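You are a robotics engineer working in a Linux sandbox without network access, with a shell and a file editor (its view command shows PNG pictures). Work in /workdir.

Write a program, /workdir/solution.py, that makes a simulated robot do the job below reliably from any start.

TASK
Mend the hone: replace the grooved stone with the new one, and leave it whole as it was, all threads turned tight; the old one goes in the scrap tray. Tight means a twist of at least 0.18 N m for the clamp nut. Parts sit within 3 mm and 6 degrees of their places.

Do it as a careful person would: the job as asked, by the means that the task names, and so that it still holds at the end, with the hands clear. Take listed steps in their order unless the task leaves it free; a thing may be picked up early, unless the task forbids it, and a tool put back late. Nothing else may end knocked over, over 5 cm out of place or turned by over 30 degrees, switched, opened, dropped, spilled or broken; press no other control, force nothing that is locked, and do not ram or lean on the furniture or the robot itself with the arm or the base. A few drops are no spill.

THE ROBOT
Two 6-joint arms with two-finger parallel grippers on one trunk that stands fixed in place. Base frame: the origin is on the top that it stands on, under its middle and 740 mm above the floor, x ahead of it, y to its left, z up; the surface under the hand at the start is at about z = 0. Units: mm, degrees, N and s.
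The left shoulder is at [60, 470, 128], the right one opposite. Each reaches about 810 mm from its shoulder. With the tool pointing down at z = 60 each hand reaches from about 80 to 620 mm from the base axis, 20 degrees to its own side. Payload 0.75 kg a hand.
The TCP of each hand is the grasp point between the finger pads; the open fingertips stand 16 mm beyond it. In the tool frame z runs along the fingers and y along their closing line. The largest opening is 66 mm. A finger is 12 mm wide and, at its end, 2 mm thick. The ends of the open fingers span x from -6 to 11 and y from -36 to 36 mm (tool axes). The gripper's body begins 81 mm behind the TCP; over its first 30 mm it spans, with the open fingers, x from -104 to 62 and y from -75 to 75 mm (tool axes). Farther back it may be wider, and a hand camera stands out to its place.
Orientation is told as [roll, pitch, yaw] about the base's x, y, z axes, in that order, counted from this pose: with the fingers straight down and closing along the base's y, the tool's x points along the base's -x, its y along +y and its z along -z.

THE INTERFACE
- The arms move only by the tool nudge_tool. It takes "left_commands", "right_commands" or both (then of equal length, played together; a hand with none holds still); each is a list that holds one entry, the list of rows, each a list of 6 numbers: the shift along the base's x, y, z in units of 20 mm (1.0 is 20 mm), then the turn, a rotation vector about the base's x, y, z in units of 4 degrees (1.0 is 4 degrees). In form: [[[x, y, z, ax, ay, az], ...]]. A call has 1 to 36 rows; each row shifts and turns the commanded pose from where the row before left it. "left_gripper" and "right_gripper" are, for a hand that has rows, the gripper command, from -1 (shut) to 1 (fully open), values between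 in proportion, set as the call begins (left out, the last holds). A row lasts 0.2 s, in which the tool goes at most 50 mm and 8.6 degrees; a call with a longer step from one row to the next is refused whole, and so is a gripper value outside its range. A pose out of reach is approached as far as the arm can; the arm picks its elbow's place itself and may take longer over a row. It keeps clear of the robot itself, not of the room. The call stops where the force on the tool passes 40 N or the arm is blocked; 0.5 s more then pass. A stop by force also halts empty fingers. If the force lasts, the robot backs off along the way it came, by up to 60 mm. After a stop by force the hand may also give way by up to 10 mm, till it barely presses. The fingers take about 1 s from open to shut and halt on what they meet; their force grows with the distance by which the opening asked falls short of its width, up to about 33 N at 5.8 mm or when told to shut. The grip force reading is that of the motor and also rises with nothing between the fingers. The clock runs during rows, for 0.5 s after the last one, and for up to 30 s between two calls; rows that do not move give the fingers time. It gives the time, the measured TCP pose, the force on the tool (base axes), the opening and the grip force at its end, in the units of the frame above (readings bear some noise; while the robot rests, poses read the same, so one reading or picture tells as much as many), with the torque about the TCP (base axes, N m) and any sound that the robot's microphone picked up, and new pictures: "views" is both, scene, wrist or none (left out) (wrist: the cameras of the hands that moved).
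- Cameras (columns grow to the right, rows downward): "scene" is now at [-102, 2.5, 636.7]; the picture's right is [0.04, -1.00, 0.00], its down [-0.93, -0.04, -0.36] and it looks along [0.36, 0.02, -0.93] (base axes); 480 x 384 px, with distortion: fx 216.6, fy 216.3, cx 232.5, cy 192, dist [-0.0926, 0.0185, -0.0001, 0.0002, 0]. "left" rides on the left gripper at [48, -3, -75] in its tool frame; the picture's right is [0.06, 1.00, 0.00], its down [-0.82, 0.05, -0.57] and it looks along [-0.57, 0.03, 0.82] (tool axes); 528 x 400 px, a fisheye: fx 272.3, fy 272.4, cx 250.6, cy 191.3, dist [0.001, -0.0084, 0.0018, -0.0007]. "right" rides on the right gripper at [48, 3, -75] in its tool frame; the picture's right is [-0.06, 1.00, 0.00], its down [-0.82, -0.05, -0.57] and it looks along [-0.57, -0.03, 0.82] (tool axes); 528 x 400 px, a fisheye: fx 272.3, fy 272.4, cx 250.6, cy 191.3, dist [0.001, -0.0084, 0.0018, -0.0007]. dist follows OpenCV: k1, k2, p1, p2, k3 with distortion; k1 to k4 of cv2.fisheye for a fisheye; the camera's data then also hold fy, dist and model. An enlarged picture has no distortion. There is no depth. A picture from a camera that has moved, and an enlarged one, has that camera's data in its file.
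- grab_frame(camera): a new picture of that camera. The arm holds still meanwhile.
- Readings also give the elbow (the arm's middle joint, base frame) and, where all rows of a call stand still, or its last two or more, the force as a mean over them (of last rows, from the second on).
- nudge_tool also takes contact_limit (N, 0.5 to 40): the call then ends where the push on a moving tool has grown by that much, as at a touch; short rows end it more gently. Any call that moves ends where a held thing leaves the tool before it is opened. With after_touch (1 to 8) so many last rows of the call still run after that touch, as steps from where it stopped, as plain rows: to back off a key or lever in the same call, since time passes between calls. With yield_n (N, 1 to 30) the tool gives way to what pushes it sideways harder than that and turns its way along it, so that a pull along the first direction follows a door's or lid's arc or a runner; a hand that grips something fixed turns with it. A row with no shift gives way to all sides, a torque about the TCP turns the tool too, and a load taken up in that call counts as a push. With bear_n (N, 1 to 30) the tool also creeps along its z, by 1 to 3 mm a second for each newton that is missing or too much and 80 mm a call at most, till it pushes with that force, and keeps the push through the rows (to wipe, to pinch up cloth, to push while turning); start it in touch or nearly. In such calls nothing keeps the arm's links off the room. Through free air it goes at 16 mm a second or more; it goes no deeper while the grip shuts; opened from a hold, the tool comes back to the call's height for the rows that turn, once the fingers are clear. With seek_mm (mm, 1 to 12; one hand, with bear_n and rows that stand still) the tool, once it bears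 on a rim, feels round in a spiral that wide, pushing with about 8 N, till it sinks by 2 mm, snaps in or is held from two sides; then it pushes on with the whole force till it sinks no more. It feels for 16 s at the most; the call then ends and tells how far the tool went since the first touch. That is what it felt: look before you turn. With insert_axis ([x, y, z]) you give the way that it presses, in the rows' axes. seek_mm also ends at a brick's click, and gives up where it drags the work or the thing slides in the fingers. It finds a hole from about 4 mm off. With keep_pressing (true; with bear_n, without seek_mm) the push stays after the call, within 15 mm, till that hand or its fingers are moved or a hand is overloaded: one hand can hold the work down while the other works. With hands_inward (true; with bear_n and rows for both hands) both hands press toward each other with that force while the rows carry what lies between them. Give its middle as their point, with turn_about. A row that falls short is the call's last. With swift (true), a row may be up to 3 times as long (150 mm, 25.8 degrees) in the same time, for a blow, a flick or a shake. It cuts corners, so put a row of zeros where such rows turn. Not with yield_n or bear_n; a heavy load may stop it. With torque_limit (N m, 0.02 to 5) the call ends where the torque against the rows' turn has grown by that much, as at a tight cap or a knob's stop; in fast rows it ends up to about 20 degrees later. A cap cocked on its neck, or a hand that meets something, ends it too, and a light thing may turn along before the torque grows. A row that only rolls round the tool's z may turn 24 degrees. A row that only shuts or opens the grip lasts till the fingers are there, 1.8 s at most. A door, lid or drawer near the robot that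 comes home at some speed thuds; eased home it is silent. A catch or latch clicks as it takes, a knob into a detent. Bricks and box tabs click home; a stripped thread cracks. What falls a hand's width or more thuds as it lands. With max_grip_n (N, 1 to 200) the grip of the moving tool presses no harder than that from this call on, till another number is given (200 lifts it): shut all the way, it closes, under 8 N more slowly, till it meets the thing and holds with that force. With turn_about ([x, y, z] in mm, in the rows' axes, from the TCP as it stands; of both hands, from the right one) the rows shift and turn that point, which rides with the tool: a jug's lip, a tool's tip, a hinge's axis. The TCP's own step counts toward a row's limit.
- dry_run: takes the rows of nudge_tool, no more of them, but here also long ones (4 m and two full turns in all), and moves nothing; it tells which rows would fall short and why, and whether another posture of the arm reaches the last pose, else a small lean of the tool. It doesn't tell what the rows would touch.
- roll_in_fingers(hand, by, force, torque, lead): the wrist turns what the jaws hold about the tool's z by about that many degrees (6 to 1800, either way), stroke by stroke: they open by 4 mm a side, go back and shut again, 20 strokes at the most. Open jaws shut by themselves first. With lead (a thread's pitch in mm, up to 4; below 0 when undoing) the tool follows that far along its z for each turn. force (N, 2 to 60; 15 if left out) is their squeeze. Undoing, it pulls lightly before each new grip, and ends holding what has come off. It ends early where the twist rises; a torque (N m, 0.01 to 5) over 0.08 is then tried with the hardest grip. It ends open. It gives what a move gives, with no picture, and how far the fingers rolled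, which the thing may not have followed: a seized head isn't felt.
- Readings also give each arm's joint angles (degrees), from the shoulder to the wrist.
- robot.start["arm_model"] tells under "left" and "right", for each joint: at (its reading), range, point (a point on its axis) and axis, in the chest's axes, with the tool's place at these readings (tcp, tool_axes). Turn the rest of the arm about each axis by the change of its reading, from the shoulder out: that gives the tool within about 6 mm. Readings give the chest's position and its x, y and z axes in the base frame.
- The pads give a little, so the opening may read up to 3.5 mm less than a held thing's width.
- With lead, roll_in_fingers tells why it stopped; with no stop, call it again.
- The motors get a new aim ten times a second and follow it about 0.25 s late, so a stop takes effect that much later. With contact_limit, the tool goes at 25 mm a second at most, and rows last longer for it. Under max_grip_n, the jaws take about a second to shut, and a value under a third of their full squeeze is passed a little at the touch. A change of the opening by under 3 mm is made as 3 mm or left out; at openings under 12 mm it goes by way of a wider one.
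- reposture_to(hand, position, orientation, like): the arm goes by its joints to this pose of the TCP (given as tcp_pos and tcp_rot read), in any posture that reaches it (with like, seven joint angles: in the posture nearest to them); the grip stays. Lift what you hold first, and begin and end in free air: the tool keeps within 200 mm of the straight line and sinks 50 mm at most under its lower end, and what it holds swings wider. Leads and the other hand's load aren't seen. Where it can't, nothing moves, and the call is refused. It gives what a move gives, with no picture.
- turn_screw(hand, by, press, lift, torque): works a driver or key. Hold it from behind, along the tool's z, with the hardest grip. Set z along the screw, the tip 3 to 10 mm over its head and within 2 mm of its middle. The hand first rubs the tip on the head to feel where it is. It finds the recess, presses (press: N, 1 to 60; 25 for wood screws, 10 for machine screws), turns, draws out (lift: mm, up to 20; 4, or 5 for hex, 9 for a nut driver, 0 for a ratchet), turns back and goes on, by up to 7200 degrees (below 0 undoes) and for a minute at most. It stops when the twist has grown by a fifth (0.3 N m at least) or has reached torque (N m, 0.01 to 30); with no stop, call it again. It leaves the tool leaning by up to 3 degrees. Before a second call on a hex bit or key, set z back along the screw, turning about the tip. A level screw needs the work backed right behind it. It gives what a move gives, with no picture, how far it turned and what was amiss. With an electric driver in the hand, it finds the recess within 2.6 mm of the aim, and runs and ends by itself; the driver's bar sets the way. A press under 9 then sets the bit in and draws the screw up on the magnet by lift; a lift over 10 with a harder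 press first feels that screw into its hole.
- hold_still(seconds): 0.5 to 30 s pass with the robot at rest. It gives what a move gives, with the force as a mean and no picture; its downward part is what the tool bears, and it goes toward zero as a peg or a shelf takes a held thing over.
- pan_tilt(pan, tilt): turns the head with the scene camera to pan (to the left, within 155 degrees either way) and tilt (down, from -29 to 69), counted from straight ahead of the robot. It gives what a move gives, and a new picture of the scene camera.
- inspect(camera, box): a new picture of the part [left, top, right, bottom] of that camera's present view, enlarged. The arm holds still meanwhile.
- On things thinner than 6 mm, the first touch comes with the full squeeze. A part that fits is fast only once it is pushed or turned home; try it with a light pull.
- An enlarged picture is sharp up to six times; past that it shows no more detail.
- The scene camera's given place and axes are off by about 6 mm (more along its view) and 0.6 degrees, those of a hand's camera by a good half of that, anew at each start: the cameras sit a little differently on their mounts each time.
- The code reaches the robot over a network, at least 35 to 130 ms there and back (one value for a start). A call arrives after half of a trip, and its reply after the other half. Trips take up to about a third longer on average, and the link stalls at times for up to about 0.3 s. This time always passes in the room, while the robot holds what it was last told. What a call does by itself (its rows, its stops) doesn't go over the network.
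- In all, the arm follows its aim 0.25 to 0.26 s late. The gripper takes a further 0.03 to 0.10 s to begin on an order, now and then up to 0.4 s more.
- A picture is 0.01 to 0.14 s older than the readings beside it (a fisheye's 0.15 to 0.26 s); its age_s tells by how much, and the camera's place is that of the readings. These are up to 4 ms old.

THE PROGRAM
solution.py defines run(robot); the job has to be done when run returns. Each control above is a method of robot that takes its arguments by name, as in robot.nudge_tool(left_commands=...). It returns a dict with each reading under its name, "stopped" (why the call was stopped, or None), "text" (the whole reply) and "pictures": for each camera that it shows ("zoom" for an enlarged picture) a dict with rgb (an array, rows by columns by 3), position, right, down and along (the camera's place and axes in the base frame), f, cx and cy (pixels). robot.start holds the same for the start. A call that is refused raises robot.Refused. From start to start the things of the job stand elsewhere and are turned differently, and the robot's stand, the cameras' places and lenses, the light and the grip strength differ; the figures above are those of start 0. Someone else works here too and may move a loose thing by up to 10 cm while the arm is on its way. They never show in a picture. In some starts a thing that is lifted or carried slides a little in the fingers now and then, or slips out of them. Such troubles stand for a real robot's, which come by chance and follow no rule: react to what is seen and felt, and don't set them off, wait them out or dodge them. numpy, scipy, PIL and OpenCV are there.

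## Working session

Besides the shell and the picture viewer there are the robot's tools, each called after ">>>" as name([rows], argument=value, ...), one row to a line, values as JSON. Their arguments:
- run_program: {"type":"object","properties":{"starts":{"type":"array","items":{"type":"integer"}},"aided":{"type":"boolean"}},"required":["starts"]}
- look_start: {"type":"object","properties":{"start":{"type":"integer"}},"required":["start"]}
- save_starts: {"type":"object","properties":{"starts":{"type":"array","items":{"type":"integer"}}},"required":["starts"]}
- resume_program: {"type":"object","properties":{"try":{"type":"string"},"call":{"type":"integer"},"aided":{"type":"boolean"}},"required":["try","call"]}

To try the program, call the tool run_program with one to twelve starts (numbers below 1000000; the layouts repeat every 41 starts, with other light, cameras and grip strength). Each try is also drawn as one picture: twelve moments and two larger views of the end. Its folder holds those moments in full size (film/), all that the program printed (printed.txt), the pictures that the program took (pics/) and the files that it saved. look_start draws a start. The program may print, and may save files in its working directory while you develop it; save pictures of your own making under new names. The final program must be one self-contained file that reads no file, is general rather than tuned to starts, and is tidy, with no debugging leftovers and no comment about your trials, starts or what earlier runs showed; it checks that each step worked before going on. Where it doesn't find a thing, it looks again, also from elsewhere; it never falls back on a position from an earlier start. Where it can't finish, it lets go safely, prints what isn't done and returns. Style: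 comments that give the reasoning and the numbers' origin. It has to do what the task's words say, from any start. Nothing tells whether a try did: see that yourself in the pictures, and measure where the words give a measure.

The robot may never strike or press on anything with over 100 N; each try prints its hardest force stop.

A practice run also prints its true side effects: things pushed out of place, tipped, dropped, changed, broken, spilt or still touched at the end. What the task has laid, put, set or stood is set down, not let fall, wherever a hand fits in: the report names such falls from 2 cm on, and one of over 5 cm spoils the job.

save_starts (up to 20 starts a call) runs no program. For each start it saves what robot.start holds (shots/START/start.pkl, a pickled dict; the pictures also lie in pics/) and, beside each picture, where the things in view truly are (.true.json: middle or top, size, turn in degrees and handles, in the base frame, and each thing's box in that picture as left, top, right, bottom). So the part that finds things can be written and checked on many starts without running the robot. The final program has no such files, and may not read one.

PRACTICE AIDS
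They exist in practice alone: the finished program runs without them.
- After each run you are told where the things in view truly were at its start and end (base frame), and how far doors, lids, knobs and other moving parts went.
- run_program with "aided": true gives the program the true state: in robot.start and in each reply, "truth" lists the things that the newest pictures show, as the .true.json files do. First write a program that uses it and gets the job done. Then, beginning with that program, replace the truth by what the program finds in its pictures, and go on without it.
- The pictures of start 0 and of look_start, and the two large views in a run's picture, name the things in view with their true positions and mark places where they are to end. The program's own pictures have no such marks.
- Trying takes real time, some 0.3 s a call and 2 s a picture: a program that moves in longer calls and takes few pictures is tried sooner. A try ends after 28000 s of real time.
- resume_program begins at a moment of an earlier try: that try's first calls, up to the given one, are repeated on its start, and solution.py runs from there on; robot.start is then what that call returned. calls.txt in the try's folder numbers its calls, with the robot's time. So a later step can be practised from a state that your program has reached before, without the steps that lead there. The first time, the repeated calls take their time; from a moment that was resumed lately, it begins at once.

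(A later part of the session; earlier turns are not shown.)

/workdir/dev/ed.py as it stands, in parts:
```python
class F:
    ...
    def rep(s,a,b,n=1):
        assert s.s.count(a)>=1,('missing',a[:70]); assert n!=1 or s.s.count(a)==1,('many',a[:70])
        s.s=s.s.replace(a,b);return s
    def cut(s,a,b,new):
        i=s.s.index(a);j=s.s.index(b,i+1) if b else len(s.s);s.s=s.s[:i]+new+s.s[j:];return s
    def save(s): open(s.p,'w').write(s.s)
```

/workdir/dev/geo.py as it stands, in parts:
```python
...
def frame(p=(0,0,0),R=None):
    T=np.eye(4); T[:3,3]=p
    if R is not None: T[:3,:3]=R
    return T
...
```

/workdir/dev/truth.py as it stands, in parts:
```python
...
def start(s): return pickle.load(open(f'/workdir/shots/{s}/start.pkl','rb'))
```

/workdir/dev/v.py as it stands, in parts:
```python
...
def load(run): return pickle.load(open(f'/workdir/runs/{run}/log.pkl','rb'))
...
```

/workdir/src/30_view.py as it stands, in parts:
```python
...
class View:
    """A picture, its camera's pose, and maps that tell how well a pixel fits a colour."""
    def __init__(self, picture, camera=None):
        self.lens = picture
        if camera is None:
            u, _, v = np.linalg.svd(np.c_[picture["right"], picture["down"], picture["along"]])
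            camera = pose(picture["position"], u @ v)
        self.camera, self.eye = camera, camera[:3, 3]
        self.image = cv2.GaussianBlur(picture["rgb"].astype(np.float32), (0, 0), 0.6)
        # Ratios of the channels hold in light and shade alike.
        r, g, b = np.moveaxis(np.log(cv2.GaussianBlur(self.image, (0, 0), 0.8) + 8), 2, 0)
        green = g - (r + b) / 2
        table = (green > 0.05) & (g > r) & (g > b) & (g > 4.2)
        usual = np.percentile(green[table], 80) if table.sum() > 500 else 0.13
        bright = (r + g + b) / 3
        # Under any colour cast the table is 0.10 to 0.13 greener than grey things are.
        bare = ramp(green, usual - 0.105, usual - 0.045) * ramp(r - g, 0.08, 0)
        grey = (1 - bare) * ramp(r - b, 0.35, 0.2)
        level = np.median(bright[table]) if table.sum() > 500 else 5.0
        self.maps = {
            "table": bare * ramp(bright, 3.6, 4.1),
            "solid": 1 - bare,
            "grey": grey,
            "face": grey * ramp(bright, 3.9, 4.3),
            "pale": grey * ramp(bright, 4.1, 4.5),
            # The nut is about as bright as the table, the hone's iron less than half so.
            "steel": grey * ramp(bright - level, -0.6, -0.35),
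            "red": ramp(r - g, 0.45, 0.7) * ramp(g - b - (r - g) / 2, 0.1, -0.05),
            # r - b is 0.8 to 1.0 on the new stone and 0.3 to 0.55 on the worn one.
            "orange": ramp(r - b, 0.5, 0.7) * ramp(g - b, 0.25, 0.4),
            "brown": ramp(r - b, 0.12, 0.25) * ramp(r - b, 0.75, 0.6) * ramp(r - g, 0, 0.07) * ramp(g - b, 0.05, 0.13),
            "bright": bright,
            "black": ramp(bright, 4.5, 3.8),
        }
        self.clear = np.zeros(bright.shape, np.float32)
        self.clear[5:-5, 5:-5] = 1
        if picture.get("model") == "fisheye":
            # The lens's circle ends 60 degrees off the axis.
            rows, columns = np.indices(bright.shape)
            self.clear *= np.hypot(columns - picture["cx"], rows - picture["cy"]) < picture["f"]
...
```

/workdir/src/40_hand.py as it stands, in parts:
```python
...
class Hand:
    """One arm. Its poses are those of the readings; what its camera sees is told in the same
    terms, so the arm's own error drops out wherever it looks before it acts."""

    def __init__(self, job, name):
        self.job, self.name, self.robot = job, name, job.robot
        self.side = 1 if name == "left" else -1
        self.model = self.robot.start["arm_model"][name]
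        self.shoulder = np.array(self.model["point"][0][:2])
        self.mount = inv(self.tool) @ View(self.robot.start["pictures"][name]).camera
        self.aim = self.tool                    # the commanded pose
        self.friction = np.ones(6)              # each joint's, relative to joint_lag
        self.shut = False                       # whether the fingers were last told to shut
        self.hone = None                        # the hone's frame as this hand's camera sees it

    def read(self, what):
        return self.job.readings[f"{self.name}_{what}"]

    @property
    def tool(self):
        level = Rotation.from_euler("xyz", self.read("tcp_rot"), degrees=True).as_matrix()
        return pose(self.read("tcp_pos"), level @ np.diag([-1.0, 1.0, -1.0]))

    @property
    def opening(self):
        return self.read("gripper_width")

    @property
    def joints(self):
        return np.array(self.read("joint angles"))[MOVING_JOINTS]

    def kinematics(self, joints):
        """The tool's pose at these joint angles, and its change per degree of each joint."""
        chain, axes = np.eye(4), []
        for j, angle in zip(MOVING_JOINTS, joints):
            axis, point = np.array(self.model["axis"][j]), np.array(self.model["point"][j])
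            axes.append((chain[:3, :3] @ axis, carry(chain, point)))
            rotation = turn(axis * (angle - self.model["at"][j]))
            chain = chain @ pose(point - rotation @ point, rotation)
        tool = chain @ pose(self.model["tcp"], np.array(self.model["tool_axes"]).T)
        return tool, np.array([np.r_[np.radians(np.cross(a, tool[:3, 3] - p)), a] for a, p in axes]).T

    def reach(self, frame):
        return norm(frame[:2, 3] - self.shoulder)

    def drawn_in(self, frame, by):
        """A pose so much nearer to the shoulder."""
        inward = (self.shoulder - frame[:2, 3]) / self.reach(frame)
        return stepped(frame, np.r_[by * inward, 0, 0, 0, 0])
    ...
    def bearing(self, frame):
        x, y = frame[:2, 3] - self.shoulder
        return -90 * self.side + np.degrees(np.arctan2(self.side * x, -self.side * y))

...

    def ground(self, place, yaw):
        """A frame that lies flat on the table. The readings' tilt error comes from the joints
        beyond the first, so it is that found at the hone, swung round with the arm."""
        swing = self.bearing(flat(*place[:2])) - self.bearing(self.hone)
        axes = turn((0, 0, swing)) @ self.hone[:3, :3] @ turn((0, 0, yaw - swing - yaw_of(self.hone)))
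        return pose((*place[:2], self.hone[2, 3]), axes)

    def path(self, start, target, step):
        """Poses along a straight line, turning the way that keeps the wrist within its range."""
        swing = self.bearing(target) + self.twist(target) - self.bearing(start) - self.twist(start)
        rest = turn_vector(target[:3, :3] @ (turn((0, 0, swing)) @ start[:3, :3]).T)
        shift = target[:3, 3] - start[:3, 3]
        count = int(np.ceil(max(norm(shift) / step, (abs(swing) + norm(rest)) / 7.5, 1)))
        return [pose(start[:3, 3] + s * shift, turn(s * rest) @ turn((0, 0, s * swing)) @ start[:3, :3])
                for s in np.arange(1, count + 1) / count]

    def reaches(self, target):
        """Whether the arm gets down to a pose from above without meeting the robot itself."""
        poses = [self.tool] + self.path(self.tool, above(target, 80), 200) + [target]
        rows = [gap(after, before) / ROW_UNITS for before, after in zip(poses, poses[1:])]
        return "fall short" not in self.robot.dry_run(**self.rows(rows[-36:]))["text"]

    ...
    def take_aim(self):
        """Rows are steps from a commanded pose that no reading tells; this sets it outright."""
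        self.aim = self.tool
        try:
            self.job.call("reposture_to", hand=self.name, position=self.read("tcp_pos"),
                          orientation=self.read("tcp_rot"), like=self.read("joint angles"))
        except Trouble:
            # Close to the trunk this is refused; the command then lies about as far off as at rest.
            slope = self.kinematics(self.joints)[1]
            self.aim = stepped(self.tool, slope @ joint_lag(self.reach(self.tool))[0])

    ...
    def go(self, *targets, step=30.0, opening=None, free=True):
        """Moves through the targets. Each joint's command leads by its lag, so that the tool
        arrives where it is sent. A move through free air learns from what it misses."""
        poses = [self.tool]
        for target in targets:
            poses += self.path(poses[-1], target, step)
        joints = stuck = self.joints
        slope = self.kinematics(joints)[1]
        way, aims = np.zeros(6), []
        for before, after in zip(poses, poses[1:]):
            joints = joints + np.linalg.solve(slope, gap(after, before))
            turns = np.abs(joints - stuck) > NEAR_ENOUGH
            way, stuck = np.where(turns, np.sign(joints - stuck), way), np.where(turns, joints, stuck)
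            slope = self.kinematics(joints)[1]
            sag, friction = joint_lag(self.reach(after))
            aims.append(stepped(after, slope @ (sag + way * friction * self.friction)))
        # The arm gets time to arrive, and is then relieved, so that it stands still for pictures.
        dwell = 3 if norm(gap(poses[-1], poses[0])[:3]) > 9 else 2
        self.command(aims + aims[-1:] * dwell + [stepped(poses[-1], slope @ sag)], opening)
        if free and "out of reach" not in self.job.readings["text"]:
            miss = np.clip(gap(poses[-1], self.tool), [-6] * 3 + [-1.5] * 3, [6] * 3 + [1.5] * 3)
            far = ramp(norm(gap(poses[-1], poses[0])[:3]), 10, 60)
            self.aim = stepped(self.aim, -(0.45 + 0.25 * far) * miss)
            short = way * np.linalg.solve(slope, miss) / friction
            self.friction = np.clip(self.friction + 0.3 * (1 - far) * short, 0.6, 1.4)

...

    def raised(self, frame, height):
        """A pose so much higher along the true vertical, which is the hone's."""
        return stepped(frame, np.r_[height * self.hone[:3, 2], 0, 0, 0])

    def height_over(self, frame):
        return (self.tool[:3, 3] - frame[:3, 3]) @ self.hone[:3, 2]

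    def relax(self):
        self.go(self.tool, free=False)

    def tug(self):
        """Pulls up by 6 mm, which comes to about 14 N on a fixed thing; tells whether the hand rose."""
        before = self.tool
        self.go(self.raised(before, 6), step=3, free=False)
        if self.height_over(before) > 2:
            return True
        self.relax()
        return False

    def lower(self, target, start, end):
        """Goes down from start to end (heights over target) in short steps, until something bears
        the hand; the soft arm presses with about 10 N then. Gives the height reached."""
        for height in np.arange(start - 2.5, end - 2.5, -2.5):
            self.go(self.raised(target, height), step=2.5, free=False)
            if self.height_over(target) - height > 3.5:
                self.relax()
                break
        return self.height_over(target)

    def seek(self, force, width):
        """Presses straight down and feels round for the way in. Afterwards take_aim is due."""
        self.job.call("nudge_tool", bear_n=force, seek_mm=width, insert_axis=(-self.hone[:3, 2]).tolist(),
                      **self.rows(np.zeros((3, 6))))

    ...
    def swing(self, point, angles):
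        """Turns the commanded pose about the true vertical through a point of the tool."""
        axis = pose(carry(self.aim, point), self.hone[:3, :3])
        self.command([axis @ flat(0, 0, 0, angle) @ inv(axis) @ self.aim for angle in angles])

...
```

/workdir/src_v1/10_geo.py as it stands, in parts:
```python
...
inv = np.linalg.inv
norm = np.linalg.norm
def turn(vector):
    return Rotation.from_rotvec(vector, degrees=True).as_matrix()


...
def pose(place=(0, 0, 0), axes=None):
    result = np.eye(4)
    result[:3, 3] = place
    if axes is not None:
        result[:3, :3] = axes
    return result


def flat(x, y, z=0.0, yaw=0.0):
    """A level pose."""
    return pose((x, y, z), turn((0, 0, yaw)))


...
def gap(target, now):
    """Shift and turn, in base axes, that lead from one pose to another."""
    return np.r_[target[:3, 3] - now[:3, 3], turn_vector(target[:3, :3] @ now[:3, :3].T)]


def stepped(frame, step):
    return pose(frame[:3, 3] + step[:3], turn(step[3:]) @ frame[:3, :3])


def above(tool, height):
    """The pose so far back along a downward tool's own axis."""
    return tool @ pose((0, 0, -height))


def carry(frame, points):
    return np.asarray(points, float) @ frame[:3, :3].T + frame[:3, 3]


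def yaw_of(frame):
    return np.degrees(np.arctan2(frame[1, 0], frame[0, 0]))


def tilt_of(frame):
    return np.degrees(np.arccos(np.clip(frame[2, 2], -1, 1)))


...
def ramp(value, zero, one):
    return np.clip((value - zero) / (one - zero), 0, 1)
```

```bash
cd /workdir && sed -n 346,669p src/50_job.py
```

```text
        self.close_on(part)
        part.in_hand, part.mounted = self.centred(inv(hand.tool) @ part.at), False
        hand.go(hand.raised(hand.tool, CARRY_HEIGHT - hand.height_over(hand.hone)), step=6)
        self.measure_hold(part)

    @staticmethod
    def centred(in_hand):
        """The closing pads centre and align a part; its offset and pitch along them stay."""
        pitch = turn_vector(in_hand[:3, :3] @ DOWN)[1]
        return pose(in_hand[:3, 3] * [1, 0, 1], turn((0, pitch, 0)) @ DOWN)

    def let_go(self, part):
        hand = part.hand
        part.at, part.in_hand = hand.tool @ part.in_hand, None
        hand.grip(part.width + 14)
        hand.go(hand.raised(hand.tool, 35), step=10)

    def put(self, part, ground, clearance):
        """Sets a part down by feel; the table's height is known to about 8 mm."""
        hand = part.hand
        self.travel(hand, hand.raised(ground @ part.lying @ inv(part.in_hand), clearance + 25))
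        self.measure_hold(part)
        target = ground @ part.lying @ inv(part.in_hand)
        hand.settle(hand.raised(target, clearance), across=2.0, along=2.0)
        height = hand.lower(target, clearance, -18)
        log("    put at", round(height, 1))
        if not self.holds(part):
            raise Trouble(f"the {part.title} has left the fingers")
        if abs(height) > 11:
            raise Trouble(f"the {part.title} finds no flat place to lie")
        self.let_go(part)

    def put_down(self, part):
        ground = self.free_spot(part.hand)
        if part.kind != "clamp":
            ground = self.turn_to_hand(part, ground @ part.lying) @ inv(part.lying)
        self.put(part, ground, 12)

    def on_stud(self):
        """Whether the nut is on its stud; if that is in doubt, it is looked for."""
        nut = self.nut
        if not nut.mounted:
            self.locate(nut)
            off = carry(inv(self.near.hone @ NUT_SEAT), nut.at[:3, 3])
            nut.mounted = norm(off[:2]) < 4 and off[2] > -6
            self.rise = np.clip(off[2], 0, NUT_TRAVEL)
        return nut.mounted

    def set_aside(self, part):
        """Takes a part off the hone; one that has fallen beside it may stay there."""
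        if part is self.nut and self.on_stud():
            self.unscrew()
        elif not part.mounted:
            self.locate(part)
            if not inside(carry(inv(part.hand.hone), part.at[:3, 3]), PLATE, 35):
                return
        self.take(part)
        self.put_down(part)

    def scrapped(self):
        """Looks whether the grooved stone lies in the tray."""
        self.rest(self.near)
        view = self.scene()
        self.tray = search(view, (HALF_TURN, ringed("solid", TRAY)), self.tray, 130)[0]
        frame, score = search(view, part_pattern(self.old, False), self.tray @ flat(0, 0, 15), 60)
        ends = carry(inv(self.tray) @ frame, [(-60, 0, 0), (60, 0, 0)])
        log("    in tray", round(score, 2), ends.round())
        return score > FOUND and (np.abs(ends[:, :2]) < TRAY[1][:2]).all()

    def scrap(self):
        hand, part = self.near, self.old
        if not part.mounted and self.scrapped():
            return
        self.take(part)
        tray, score = search(self.scene(), TRAY_PATTERN, self.tray, 130)
        if score < 0.7:
            self.rest(hand)
            tray = self.find("scrap tray", TRAY_PATTERN)
        self.tray = tray
        lying = self.in_reach(hand, tray) @ flat(0, 0, TRAY_FLOOR) @ part.lying
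        self.put(part, self.turn_to_hand(part, lying) @ inv(part.lying), 28)
        if not self.scrapped():
            raise Trouble("the grooved stone is not in the tray")

    # ------------------------------------------------------------ mounting

    @staticmethod
    def off_seat(part, seat):
        return six_of(inv(part.hand.hone @ seat) @ part.hand.tool @ part.in_hand)

    def align(self, part, seat, hover):
        """Brings a held part to hover mm over a seat; gives the tool's pose for the seated part."""
        hand = part.hand
        self.travel(hand, hand.raised(hand.hone @ seat @ inv(part.in_hand), hover + 8))
        for _ in range(4):
            before = hand.hone @ seat @ inv(part.in_hand)
            hand.settle(hand.raised(before, hover), across=0.4)
            self.sight(part)
            target = hand.hone @ seat @ inv(part.in_hand)
            if norm(gap(target, before)) < 1.0:
                break
        hand.settle(hand.raised(target, hover), across=0.4)
        return target

    def press_home(self, part, seat):
        hand = part.hand
        hand.seek(10, 3)
        try:
            self.sight(part)
            off = self.off_seat(part, seat)
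        finally:
            hand.take_aim()
            hand.relax()
        log("    off", part.title, off)
        if off[2] > 4 or norm(off[3:5]) > 3.5:
            raise Trouble(f"the {part.title} stops {off[2]:.0f} mm short of its seat")
        self.let_go(part)
        self.check_seat(part, seat)

    def check_seat(self, part, seat):
        """Looks from above whether a part that was let go sits in its place."""
        hand = part.hand
        self.travel(hand, self.at_hone(hand, seat[0, 3], CARRY_HEIGHT), OPEN)
        view = hand.look()
        self.fit_hone(hand, view)
        frame, share = self.fit_part(view, part, hand.hone @ seat, [8, 8, 8, 1, 5, 5])
        off = six_of(inv(hand.hone @ seat) @ frame)
        log("    seen", part.title, off)
        if share < FITS or norm(off[:2]) > 3 or abs(off[2]) > 5 or norm(off[3:]) > 6:
            raise Trouble(f"the {part.title} does not sit in its place")
        part.mounted = True

    def mount_stone(self):
        hand, part = self.far, self.new
        self.rest(self.near)
        self.take(part)
        seat = min((part.seat @ flat(0, 0, 0, yaw) for yaw in (0, 180)),
                   key=lambda seat: abs(hand.twist(hand.hone @ seat @ part.grasp)))
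        # The block's top comes first, 26 mm over the seat; the stone passes it 2 mm clear.
        target = self.align(part, flat(-2, 0) @ seat, 31)
        hand.go(hand.raised(target, 20), step=4)
        hand.settle(hand.raised(hand.hone @ flat(0.5, 0) @ seat @ inv(part.in_hand), 15), tries=3)
        self.press_home(part, seat)

    def mount_clamp(self):
        self.rest(self.far)
        self.take(self.clamp)
        self.align(self.clamp, CLAMP_SEAT, 28)
        self.press_home(self.clamp, CLAMP_SEAT)

    # ------------------------------------------------------------ the nut

    def stroke_range(self):
        """How far the gripper may turn over the stud, each way."""
        ends = []
        for way in (-15, 15):
            yaw = 0
            while abs(yaw) < 165 and self.headroom(self.near, self.at_hone(self.near, 0, 70, yaw + way)):
                yaw += way
            ends.append(yaw)
        return ends

    def nut_yaw(self):
        """The gripper's turn over the stud, in the terms of at_hone."""
        return -yaw_of(inv(self.at_hone(self.near, 0, 0)) @ self.near.tool)

    def over_nut(self):
        """Brings the open hand over the nut on its stud, unless it is there already."""
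        hand = self.near
        if norm(gap(self.at_hone(hand, 0, 80), hand.tool)[:3]) > 12:
            self.travel(hand, self.at_hone(hand, 0, CARRY_HEIGHT), OPEN)
            self.fit_hone(hand, hand.look())
            hand.settle(self.at_hone(hand, 0, 95), opening=NUT_OPENING)

    def grip_nut(self, yaw, aside=0.0):
        hand = self.near
        hand.roll(yaw - self.nut_yaw())
        hand.settle(self.at_hone(hand, 0, (NUT_SEAT @ self.nut.grasp)[2, 3] + self.rise, yaw) @ pose((-aside, 0, 0)))
        self.close_on(self.nut)

    def gauge_nut(self, expected):
        """Measures how high the gripped nut stands on the stud, which is expected to be about so much."""
        hand, nut = self.near, self.nut
        middle = carry(inv(hand.tool) @ hand.hone @ NUT_SEAT, (0, 0, expected))
        nut.in_hand = pose(middle * [1, 0, 1], DOWN)
        self.measure_hold(nut)
        self.rise = self.off_seat(nut, NUT_SEAT)[2]
        log("    rise", round(expected, 1), round(self.rise, 1))

    def release_nut(self):
        self.nut.in_hand = None
        self.near.grip(NUT_OPENING)

    def nut_lifts(self):
        """Tugs at the gripped nut; the picture tells a nut that rises from fingers that slide."""
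        hand, before, rise = self.near, self.near.tool, self.rise
        if not hand.tug():
            return False
        self.gauge_nut(rise + hand.height_over(before))
        if self.rise > rise + 1.5:
            return True
        hand.relax()
        return False

    def unscrew(self):
        hand, nut = self.near, self.nut
        first, last = self.stroke_range()
        self.over_nut()
        for _ in range(0, 12 * 360, last - first):
            self.grip_nut(first)
            hand.roll(last - first)
            self.gauge_nut(min(self.rise + PITCH * (last - first) / 360, NUT_TRAVEL))
            if self.rise > NUT_TRAVEL - 2 and self.nut_lifts():
                nut.mounted = False
                hand.go(hand.raised(hand.tool, 20), step=5)
                hand.roll(-last)
                return
            self.release_nut()
        raise Trouble("the nut does not come off")

    def start_nut(self):
        hand, nut = self.near, self.nut
        self.take(nut)
        seat = inv(hand.hone) @ self.at_hone(hand, 0, NUT_SEAT[2, 3]) @ pose(axes=DOWN)
        hand.lower(self.align(nut, seat, 14), 14, 2)
        self.sight(nut)
        off = self.off_seat(nut, seat)
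        log("    off nut", off)
        if norm(off[:2]) > 1.8 or off[2] > NUT_TRAVEL + 1.5 or norm(off[3:5]) > 4:
            raise Trouble("the nut misses the stud")
        hand.go(hand.raised(hand.tool, -2), free=False)
        hand.swing(nut.in_hand[:3, 3], np.linspace(0, max(self.stroke_range()[0], -60), 9)[1:])
        self.gauge_nut(off[2])
        if self.nut_lifts():
            raise Trouble("the thread does not catch")
        nut.mounted = True
        self.release_nut()

    def mount_nut(self):
        hand = self.near
        if not self.on_stud():
            self.start_nut()
        first, last = self.stroke_range()
        self.over_nut()
        for _ in range(0, 12 * 360, last - first):
            self.grip_nut(last)
            snug = hand.roll(first - last, step=12, torque_limit=0.12)
            if snug:
                hand.relax()
            self.gauge_nut(max(self.rise - PITCH * (last - self.nut_yaw()) / 360, 0))
            log("    stroke", round(last - self.nut_yaw()), snug, hand.opening)
            self.release_nut()
            if snug and self.rise < 2:
                return
        raise Trouble("the nut does not come to its seat")

    def tighten(self):
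        hand = self.near
        self.over_nut()
        # The pads hold best 2.5 mm off the tool's point, where they are widest.
        self.grip_nut(min(self.stroke_range()[1], 45), aside=2.5)
        for _ in range(25):
            hand.swing((2.5, 0, 0), [-3])
            torques = [hand.read("torque")[2]]
            torques += [self.call("hold_still", seconds=0.5)[f"{hand.name}_torque"][2] for _ in range(3)]
            log("    tighten", round(self.nut_yaw()), torques, hand.opening)
            if np.mean(torques) > AIMED_TORQUE or not self.holds(self.nut):
                break
        hand.relax()
        self.release_nut()
        if np.mean(torques) <= AIMED_TORQUE:
            raise Trouble("the fingers slip before the nut is tight")
        hand.go(hand.raised(hand.tool, 40))
        self.rest(hand)

    # ------------------------------------------------------------ the whole

    def prepare(self):
        self.survey()
        self.meet_hone(self.far, -81, (120, 90, 66))
        self.rest(self.far)
        self.new.at = self.in_reach(self.far, self.new.at)
        self.meet_hone(self.near, 0, (120, 90))

    def recover(self):
        """After a trouble: eases and lifts the hands, and sets down what they still hold."""
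        for hand in self.hands:
            if hand.hone is None or hand.tool[2, 3] > 200 and hand.opening > 40:
                continue
            hand.take_aim()
            hand.relax()
            part = next((part for part in self.parts if part.hand is hand and part.in_hand is not None), None)
            if part is not None and self.holds(part):
                if hand.tug():
                    self.put_down(part)
                    continue
                part.mounted = True
            if part is not None:
                part.at, part.in_hand = hand.tool @ part.in_hand, None
            if hand.shut:
                hand.grip(max(hand.opening + 12, NUT_OPENING))
            hand.go(hand.raised(hand.tool, max(CARRY_HEIGHT - hand.height_over(hand.hone), 0)), step=10)

    def steps(self):
        return [("find the things", self.prepare),
                ("take the nut off", lambda: self.set_aside(self.nut)),
                ("take the clamp off", lambda: self.set_aside(self.clamp)),
                ("scrap the grooved stone", self.scrap),
                ("lay the new stone in", self.mount_stone),
                ("put the clamp on", self.mount_clamp),
                ("screw the nut on", self.mount_nut),
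                ("tighten the nut", self.tighten)]

    def carry_out(self, title, step):
        """Tries a step until it works; tells whether it did."""
        for attempt in range(ATTEMPTS):
            try:
                if attempt:
                    self.recover()
                step()
                return True
            except Trouble as trouble:
                print(f"{title}: {trouble}", self.robot.n)
        return False
```

```bash
cd /workdir/dev && cat nutm.py drive.py ed.py v.py && ls . ../runs | head -150
```

```text
from sol import *
import time
from scipy.optimize import minimize
NUT_SOLIDS=[(-3.0,7.0,13.0),(-7.0,-3.0,9.0)]
NUT_EDGES=[(7,12.58),(7,5.23),(-3,12.7),(-7,8.7),(-7,5.23)]
def nut_contour(eye):
    points,along=(np.vstack(p) for p in zip(*(circle((0,0,z),r,int(5*r))[:2] for z,r in NUT_EDGES)))
    ray=eye-points
    seen=np.ones(len(points),bool)
    nearest=-(points*ray)[:,:2].sum(1)/(ray[:,:2]**2).sum(1)
    for low,high,radius in NUT_SOLIDS:
        enter,leave=np.clip(np.sort((np.array([[low+0.1],[high-0.1]])-points[:,2])/ray[:,2],axis=0),0,1)
        seen&=(enter==leave)|(norm((points+np.clip(nearest,enter,leave)[:,None]*ray)[:,:2],axis=1)>radius-0.6)
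    return points[seen],along[seen]
def grain(view,blur):
    image=cv2.GaussianBlur(np.log(view.image+8),(0,0),blur)
    dx,dy=np.gradient(image,axis=1)*blur,np.gradient(image,axis=0)*blur
    out=np.dstack([(dy*dy-dx*dx).sum(2),(-2*dx*dy).sum(2)])/((dx*dx+dy*dy).sum(2)+C0)[...,None]
    return (out*view.clear[...,None]).astype(np.float32)
C0=0.02**2
def strokes(view,frame):
    points,along=nut_contour(carry(inv(frame),view.eye))
    at=view.project(carry(frame,points));t=view.project(carry(frame,points+0.1*along))-at
    length=norm(t,axis=1)+1e-9
    return at,np.c_[t[:,0]**2-t[:,1]**2,2*t[:,0]*t[:,1]]/length[:,None]/length.sum()
def score(view,g,frame):
    at,w=strokes(view,frame);return (sample(g,at[None])[0]*w).sum()
def axes_of(d):
    c=np.cross((0,0,1),d);return turn(c/(norm(c)+1e-9)*np.degrees(np.arccos(d[2]))) if d[2]>-0.999 else turn((180,0,0))
def match(view,ground,centre,heights,verbose=False):
    lens=view.lens;R=view.camera[:3,:3]
    def ray(px): return R@[(px[0]-lens['cx'])/lens['f'],(px[1]-lens['cy'])/lens['f'],1]
    up=ground[:3,2]
    def at_height(px,h): r=ray(px);return view.eye+r*((h-(view.eye-ground[:3,3])@up)/(r@up))
    mid=np.array(view.image.shape[1::-1])/2
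    ppm=lens['f']/((at_height(mid,heights[0])-view.eye)@R[:,2])
    s=min(1,2.0/ppm)
    g=grain(view,max(1,0.3*ppm));small=cv2.resize(cv2.GaussianBlur(g,(0,0),0.3*ppm),None,fx=s,fy=s,interpolation=cv2.INTER_AREA)
    out=[]
    for tilt in range(0,181,15):
        for yaw in np.arange(0,360,15/max(np.sin(np.radians(tilt)),1/24)):
            axes=ground[:3,:3]@turn((0,0,yaw))@turn((0,tilt,0))
            for h in heights:
                h=h+7*abs(np.cos(np.radians(tilt)))+13*np.sin(np.radians(tilt))*0.95
                at,w=strokes(view,pose(at_height(mid,h),axes))
                cells=np.rint((at-mid)*s).astype(int);half=np.abs(cells).max()
                k=np.zeros((2*half+1,2*half+1,2),np.float32);np.add.at(k,(cells[:,1]+half,cells[:,0]+half),w)
                r=cv2.matchTemplate(small,k,cv2.TM_CCORR);_,m,_,loc=cv2.minMaxLoc(r)
                out.append((m,pose(at_height((np.array(loc)+half+0.5)/s-0.5,h),axes)))
    out.sort(key=lambda x:-x[0])
    res=[]
    for m,f in out[:6]:
        best=score(view,g,f)
        r0=(f[:3,3]-view.eye)/norm(f[:3,3]-view.eye)
        moves=[np.r_[0.5*R[:,0],0,0,0],np.r_[0.5*R[:,1],0,0,0],np.r_[3*r0,0,0,0],np.r_[0,0,0,5*f[:3,0]],np.r_[0,0,0,5*f[:3,1]]]
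        for size in (1,1,1,1,.5,.5,.5,.25,.25):
            for mv in moves:
                for sg in (size,-size):
                    t=stepped(f,sg*mv);v=score(view,g,t)
                    if v>best: best,f=v,t
        res.append((best,f,m))
    res.sort(key=lambda x:-x[0])
    return res,out
def draw(view,f):
    im=view.lens['rgb'].copy()
    for u in strokes(view,f)[0]: cv2.circle(im,tuple(int(round(x)) for x in u),1,(255,255,0),-1)
    return im
import sys,pickle,time; sys.path.insert(0,'/workdir/dev')
from sol import *
from harness import *
import sol
_fit=sol.fit
LOG=open('log.txt','w') if 'runs' not in __import__('os').listdir('.') else sys.stdout
SPY=[None]
def log(*a): print(SPY[0] and SPY[0].n,*a,file=LOG,flush=True)
def fit_logged(view,outline,guess,spread,*a,**k):
    r=_fit(view,outline,guess,spread,*a,**k);log('    fit %.2f'%r[1],six_of(inv(guess)@r[0]).round(1));return r
sol.fit=fit_logged
_search=sol.search
def search_logged(view,name,ground,*a,**k):
    r=_search(view,name,ground,*a,**k);log('    search',name[1][0][0],name[1][1][0],'%.2f'%r[1],r[0][:2,3].round(),round(yaw_of(r[0])));return r
sol.search=search_logged
def begin(robot,run=None,n=None):
    robot=Spy(robot);SPY[0]=robot
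    if run is None: return robot,Job(robot)
    job=pickle.load(open(f'/workdir/runs/{run}/state_{n}.pkl','rb'));job.robot=robot;robot.n=n
    for h in job.hands: h.robot=robot
    return robot,job
def save(job,tag=''):
    r=job.robot;job.robot=None
    for h in job.hands: h.robot=None
    pickle.dump(job,open(f'state_{r.n}.pkl','wb'));job.robot=r
    for h in job.hands: h.robot=r
    log('== state',r.n,'t',job.readings['t'],tag)
def show(job,h,tag=''):
    T=inv(h.hone)@h.tool@pose(axes=DOWN)
    print(tag,job.robot.n,T[:3,3].round(1),'tilt %.1f yaw %.0f'%(tilt_of(T),yaw_of(T)),'F',h.read('ft_force'),h.read('torque')[2],'w',h.opening)
def true(job,name):
    t=job.robot.true(name);return t and (t['centre'],t['yaw'],t.get('tilt'))
def lag(h):
    return np.linalg.solve(h.kinematics(np.array(h.read('joint angles'))[MOVING_JOINTS])[1],gap(h.aim,h.tool))
def joints(h): return np.array(h.read('joint angles'))[MOVING_JOINTS]
sol.log=log

def whole(robot,run=None,n=None,first=0):
    robot,job=begin(robot,run,n)
    for k,(title,step) in list(enumerate(job.steps()))[first:]:
        if not job.carry_out(title,step):
            print('GAVE UP',title);save(job,'gave up');job.scene();job.near.look();job.far.look();return
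        save(job,f'{k} {title}')
class F:
    def __init__(s,name): s.p='/workdir/src/'+name;s.s=open(s.p).read()
    def rep(s,a,b,n=1):
        assert s.s.count(a)>=1,('missing',a[:70]); assert n!=1 or s.s.count(a)==1,('many',a[:70])
        s.s=s.s.replace(a,b);return s
    def cut(s,a,b,new):
        i=s.s.index(a);j=s.s.index(b,i+1) if b else len(s.s);s.s=s.s[:i]+new+s.s[j:];return s
    def save(s): open(s.p,'w').write(s.s)
import pickle,sys,numpy as np,cv2
def load(run): return pickle.load(open(f'/workdir/runs/{run}/log.pkl','rb'))
def mont(ims,out='/workdir/pics/m.png',cols=3,scale=1.0,labels=None):
    ims=[cv2.resize(np.ascontiguousarray(i),None,fx=scale,fy=scale,interpolation=cv2.INTER_AREA if scale<1 else cv2.INTER_CUBIC) for i in ims]
    w=max(i.shape[1] for i in ims);h=max(i.shape[0] for i in ims)
    rows=(len(ims)+cols-1)//cols
    W=np.zeros((h*rows,w*cols,3),np.uint8)
    for k,i in enumerate(ims):
        if i.ndim==2: i=np.dstack([i]*3)
        y,x=h*(k//cols),w*(k%cols)
        W[y:y+i.shape[0],x:x+i.shape[1]]=i
        cv2.putText(W,str(labels[k] if labels else k),(x+3,y+14),0,.5,(255,255,0),1)
    cv2.imwrite(out,W[...,::-1])
def pics(run):
    import harness
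    out=[];last=None
    for i,(n,k,r) in enumerate([x for x in harness.read(run) if x[0]!='note']):
        if 'left_tcp_pos' in r: last=r
        for c,p in r.get('pictures',{}).items(): out.append((i,k.get('camera',c),p,last,r.get('truth')))
    return out
.:
__pycache__
ba.py
ba2.py
base.py
calls.py
drive.py
e1.py
ed.py
fing.pkl
fing.py
fit.py
fr.py
geo.py
harness.py
honereg.py
moved.py
nutm.py
sagdata.py
sol.py
t.py
t1.py
t10.py
t11.py
t2.py
t3.py
t4.py
t5.py
t6.py
t7.py
t8.py
t9.py
truth.py
v.py

../runs:
002_start1
005_start10
006_start10
007_start1
008_start13
008_start2
008_start27
008_start3
008_start4
008_start5
008_start7
008_start9
009_start1
009_start3
010_start1
011_start1
012_start1
012_start3
013_start1
014_start1
015_start1
015_start29
016_start1
016_start13
016_start4
017_start1
017_start4
018_start1
018_start4
019_start1
020_start1
021_start1
022_start1
023_start1
024_start1
025_start1
026_start1
027_start1
028_start1
029_start1
029_start13
029_start4
030_start1
031_start1
032_start0
032_start10
032_start2
032_start3
032_start4
032_start5
032_start6
032_start8
033_start0
034_start0
035_start10
036_start0
037_start0
037_start3
038_start0
038_start10
038_start3
038_start8
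039_start0
039_start14
039_start21
039_start23
039_start27
039_start29
040_start105
040_start106
040_start107
040_start111
040_start112
040_start116
040_start117
040_start118
040_start119
040_start120
040_start121
040_start122
041_start117
```

```bash
cd /workdir/dev && cat harness.py calls.py moved.py; ls ../runs/040_start117 ../runs/040_start117/film | head -60; cat ../solution.py
```

```text
import pickle,os,sys,numpy as np
np.set_printoptions(precision=2,suppress=True,linewidth=170)
class Spy:
    """Records every reply (pictures too) and keeps the truth out of the program's sight."""
    def __init__(s,robot):
        s._r=robot;s.start=robot.start;s.Refused=robot.Refused;s.n=0;s.f=open('spy.pkl','wb');s.truth=robot.start.get('truth');s.notes=[]
        pickle.dump(('start',{},robot.start),s.f)
    def __getattr__(s,name):
        def f(**k):
            r=getattr(s._r,name)(**k);s.n+=1
            if r.get('truth'): s.truth=r['truth']
            pickle.dump((name,k,r),s.f);s.f.flush()
            if r.get('stopped') and 'sank and' not in r['stopped'] and 'torque grew' not in r['stopped']: print(f'  [{s.n}] stopped:',r['stopped'])
            return r
        return f
    def note(s,*a): pickle.dump(('note',{},a),s.f)
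    def true(s,name,fresh=True):
        if fresh: s.grab_frame(camera='scene')
        return next((t for t in s.truth if t['name']==name),None)
def read(run):
    out=[]
    with open(f'/workdir/runs/{run}/spy.pkl','rb') as f:
        while True:
            try: out.append(pickle.load(f))
            except EOFError: return out
class MiniJob:
    def __init__(s,robot): s.robot=robot;s.readings=robot.start
    def call(s,name,**k):
        r=getattr(s.robot,name)(**k);s.readings=r;return r
def save_state(robot,h): robot.note('state',robot.n,h.name,h.mount,h.hone,h.lag)
def load_state(run,h,n):
    for k,_,a in read(run):
        if k=='note' and a[0]=='state' and a[2]==h.name and a[1]<=n: h.mount,h.hone,h.lag=a[3:6]
def extra(r): return [l for l in r['text'].split('\n') if not l.startswith(('left','right_','chest','head'))]
import sys; sys.path.insert(0,'/workdir/dev')
from harness import *
run,a,b,h=sys.argv[1],int(sys.argv[2]),int(sys.argv[3]),sys.argv[4]
off=int(sys.argv[5]) if len(sys.argv)>5 else 0
R=[x for x in read(run) if x[0]!='note']
for i in range(a-off,min(b+1-off,len(R))):
    n,k,r=R[i]
    if f'{h}_tcp_pos' in r:
        rows=np.array(k.get(f'{h}_commands',[[[0]*6]])[0])*[20,20,20,4,4,4]
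        print(i+off,n[:5],r['t'],r[f'{h}_tcp_pos'],r[f'{h}_tcp_rot'],'F',r[f'{h}_ft_force'],'w',r[f'{h}_gripper_width'],len(rows),rows.sum(0).round(1),[l[:150] for l in extra(r)[1:] if 'joints allow' not in l] or '')
    else: print(i+off,n,k.get('camera'))
import sys,harness,numpy as np
# lists the calls at which a thing was first seen at a new place
for run in sys.argv[2:]:
    last=None;li=0
    for i,(n,k,r) in enumerate([x for x in harness.read(run) if x[0]!='note']):
        for t in r.get('truth') or []:
            if sys.argv[1] in t['name']:
                c=np.r_[t['centre'],t['yaw'],t.get('tilt',0)]
                if last is None or np.abs(c-last).max()>1.5: print(run,li,'->',i,c,t['size'] if last is None else '');last=c
                li=i
../runs/040_start117:
calls.txt
film
film.png
log.txt
pics
printed.txt
solution.py
spy.pkl
state_122.pkl
state_159.pkl
state_206.pkl
state_24.pkl
state_244.pkl
state_305.pkl
state_98.pkl

../runs/040_start117/film:
00_0s.png
01_31s.png
02_59s.png
03_96s.png
04_141s.png
05_182s.png
06_226s.png
07_277s.png
08_385s.png
09_475s.png
10_506s.png
11_544s.png
import sys; sys.path.insert(0,'/workdir/dev')
from drive import *
def run(robot):
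    robot,job=begin(robot,'040_start117',244);robot.n=264;job.readings=robot.start
    h=job.near;h.take_aim()
    c=np.array([35,-149,13.])
    for yaw,z,dx in ((90,115,25),(130,115,25),(170,115,25),(50,115,25),(10,115,25),(90,60,0),(135,60,0),(180,60,0),(20,60,0)):
        h.go(h.ground(c,yaw+180)@pose((dx,0,z),DOWN))
        v=h.look();u=v.project(c);r=v.lens['f']*32/norm(v.eye-c)
        h.look([int(x) for x in np.r_[u-r,u+r]])
    save(job)
```

View /workdir/start0/pics/000_scene.png

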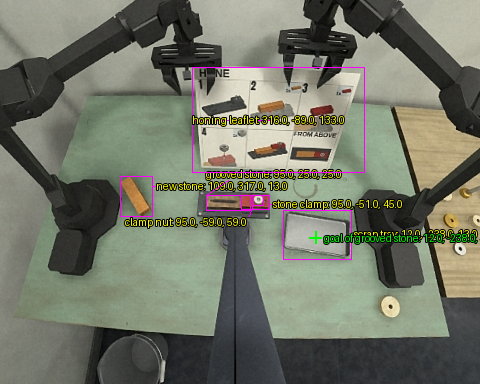

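```bash
cd /workdir && rm -rf src_v2 && cp -r src src_v2 && cd dev && cat > /tmp/e1.py <<'EOF'
import sys; sys.path.insert(0,'/workdir/dev')
from ed import F
f=F('10_geo.py')
f.rep('''def above(tool, height):
    """The pose so far back along a downward tool's own axis."""
    return tool @ pose((0, 0, -height))
''','''def turned(frame, vector):
    return pose(frame[:3, 3], turn(vector) @ frame[:3, :3])


def raised(frame, height):
    return pose((0, 0, height)) @ frame


def backed(tool, distance):
    """The pose so far back along the tool's own axis."""
    return tool @ pose((0, 0, -distance))


def righting(direction):
    """The least turn that takes a direction straight up."""
    axis = np.array([direction[1], -direction[0] + 1e-9, 0])
    return axis / norm(axis) * np.degrees(np.arccos(np.clip(direction[2], -1, 1)))


def upright(tool):
    return turned(tool, righting(-tool[:3, 2]))
''')
f.rep('''def tilt_of(frame):
    return np.degrees(np.arccos(np.clip(frame[2, 2], -1, 1)))
''','''def tilt_of(frame):
    return norm(righting(frame[:3, 2]))
''')
f.save()

f=F('40_hand.py')
f.rep('''    """One arm. Its poses are those of the readings; what its camera sees is told in the same
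    terms, so the arm's own error drops out wherever it looks before it acts."""''',
'''    """One arm. Its poses are those of the readings, set level; what its camera sees is told in the
    same terms, so the arm's own error drops out wherever it looks before it acts."""''')
f.rep('''        self.mount = inv(self.tool) @ View(self.robot.start["pictures"][name]).camera
        self.aim = self.tool                    # the commanded pose
''','''        self.mount = inv(self.reading) @ View(self.robot.start["pictures"][name]).camera
        self.aim = self.reading                 # the commanded pose, not set level
        self.slant = np.zeros(3)                # the readings' tilt error at bearing 0
''')
f.rep('''    @property
    def tool(self):
        level = Rotation.from_euler("xyz", self.read("tcp_rot"), degrees=True).as_matrix()
        return pose(self.read("tcp_pos"), level @ np.diag([-1.0, 1.0, -1.0]))
''','''    @property
    def reading(self):
        axes = Rotation.from_euler("xyz", self.read("tcp_rot"), degrees=True).as_matrix()
        return pose(self.read("tcp_pos"), axes @ np.diag([-1.0, 1.0, -1.0]))

    @property
    def tool(self):
        return turned(self.reading, self.slant_at(self.reading))

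    def slant_at(self, frame):
        """The tilt error arises in the joints beyond the first, so it swings round with the arm."""
        return turn((0, 0, self.bearing(frame))) @ self.slant

    def as_read(self, frame):
        return turned(frame, -self.slant_at(frame))

    def level_by(self, hone):
        """Takes over a measured pose of the hone. That stands level, so its tilt is the readings'."""
        from_tool = inv(self.tool) @ hone
        self.slant = self.slant + turn((0, 0, -self.bearing(self.tool))) @ righting(hone[:3, 2])
        hone = self.tool @ from_tool
        self.hone = flat(*hone[:3, 3], yaw_of(hone))
''')
f.cut('''    def ground(self, place, yaw):''','''    def path(''','''    def ground(self, place, yaw=0.0):
        """A frame that lies flat on the table."""
        return flat(*place[:2], self.hone[2, 3], yaw)

''')
f.rep('''        poses = [self.tool] + self.path(self.tool, above(target, 80), 200) + [target]
''','''        over = backed(target, 60)
        poses = [self.tool] + self.path(self.tool, raised(upright(over), 40), 200) + [over, target]
        poses = [self.as_read(frame) for frame in poses]
''')
f.rep('''        self.aim = self.tool
        try:''','''        self.aim = self.reading
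        try:''')
f.rep('''self.aim = stepped(self.tool, slope @ joint_lag''','''self.aim = stepped(self.reading, slope @ joint_lag''')
f.rep('''            poses += self.path(poses[-1], target, step)
        joints = stuck''','''            poses += self.path(poses[-1], target, step)
        poses = [self.as_read(frame) for frame in poses]
        joints = stuck''')
f.rep('''miss = np.clip(gap(poses[-1], self.tool), [-6]''','''miss = np.clip(gap(poses[-1], self.reading), [-6]''')
f.cut('''    def raised(self, frame, height):''','''    def relax(''','''    def height_over(self, frame):
        return self.tool[2, 3] - frame[2, 3]

''')
f.rep('self.go(self.raised(before, 6)','self.go(raised(before, 6)')
f.cut('''    def lower(self, target''','''    def seek(''','''    def lower(self, target, start, end, up=(0, 0, 1), step=2.5):
        """Goes down from start to end (distances from target along up) in short steps, until something
        bears the hand; the soft arm presses with 10 to 15 N then. Gives the distance reached."""
        for distance in np.linspace(start, end, int(np.ceil((start - end) / step)) + 1)[1:]:
            self.go(pose(distance * np.array(up)) @ target, step=step, free=False)
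            if gap(self.tool, target)[:3] @ up - distance > 3.5:
                self.relax()
                break
        return gap(self.tool, target)[:3] @ up

''')
f.rep('insert_axis=(-self.hone[:3, 2]).tolist(),\n                      **self.rows','insert_axis=[0, 0, -1], **self.rows')
f.rep('axis = pose(carry(self.aim, point), self.hone[:3, :3])','axis = self.as_read(pose(carry(self.aim, point)))')
f.save()

f=F('30_view.py')
f.rep('''        green = g - (r + b) / 2
        table = (green > 0.05) & (g > r) & (g > b) & (g > 4.2)
        usual = np.percentile(green[table], 80) if table.sum() > 500 else 0.13
        bright = (r + g + b) / 3
''','''        green, bright = g - (r + b) / 2, (r + g + b) / 3
        table = (green > 0.05) & (g > r) & (g > b) & (g > 4.2)
        usual, cast, level = 0.13, 0.0, 5.0
        if table.sum() > 500:
            usual = np.percentile(green[table], 80)
            cast, level = np.median((r - b)[table]), np.median(bright[table])
        warm = r - b - cast
''')
f.rep('''        grey = (1 - bare) * ramp(r - b, 0.35, 0.2)
        level = np.median(bright[table]) if table.sum() > 500 else 5.0
''','''        grey = (1 - bare) * ramp(warm, 0.35, 0.2)
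''')
f.cut('''            # r - b is 0.8''','''            "bright": bright''','''            # The new stone is 0.8 to 0.95 warmer than the table, the worn one 0.3 to 0.5, paper 0.1.
            "orange": ramp(warm, 0.5, 0.7) * ramp(g - b, 0.25, 0.4),
            "brown": (ramp(warm, 0.16, 0.28) * ramp(warm, 0.75, 0.6)
                      * ramp(r - g - cast / 2, 0.03, 0.1) * ramp(g - b - cast / 2, 0.05, 0.13)),
''')
f.save()
EOF
python3 /tmp/e1.py; python3 - <<'EOF'
import pickle,numpy as np,cv2
d=pickle.load(open('/workdir/shots/0/start.pkl','rb'))
print(d['arm_model']['left']['range'])
cs=[]
for s in range(41):
    d=pickle.load(open(f'/workdir/shots/{s}/start.pkl','rb'))
    for c in ('scene','left','right'):
        im=cv2.GaussianBlur(d['pictures'][c]['rgb'].astype(np.float32),(0,0),1)
        r,g,b=np.moveaxis(np.log(im+8),2,0);green=g-(r+b)/2
        t=(green>0.05)&(g>r)&(g>b)&(g>4.2)
        if t.sum()>500: cs.append([np.median((r-b)[t]),np.median((r-g)[t]),np.median((g-b)[t]),np.median(((r+g+b)/3)[t])])
cs=np.array(cs);print(cs.mean(0),cs.std(0),cs.min(0),cs.max(0));print(np.corrcoef(cs.T).round(2))
EOF
```

```text
[[-175.0, 175.0], [-104.0, 70.0], [0.0, 0.0], [2.0, 178.0], [-175.0, 175.0], [-105.0, 126.0], [-175.0, 175.0]]
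[ 4.0399544e-03 -1.2377079e-01  1.2774746e-01  5.0178723e+00] [0.0478155  0.02551658 0.02743943 0.12459906] [-0.11994171 -0.18671942  0.05556822  4.700935  ] [ 0.10875249 -0.05786109  0.1986885   5.2862124 ]
[[ 1.    0.89  0.91 -0.1 ]
 [ 0.89  1.    0.63  0.06]
 [ 0.91  0.63  1.   -0.25]
 [-0.1   0.06 -0.25  1.  ]]
```

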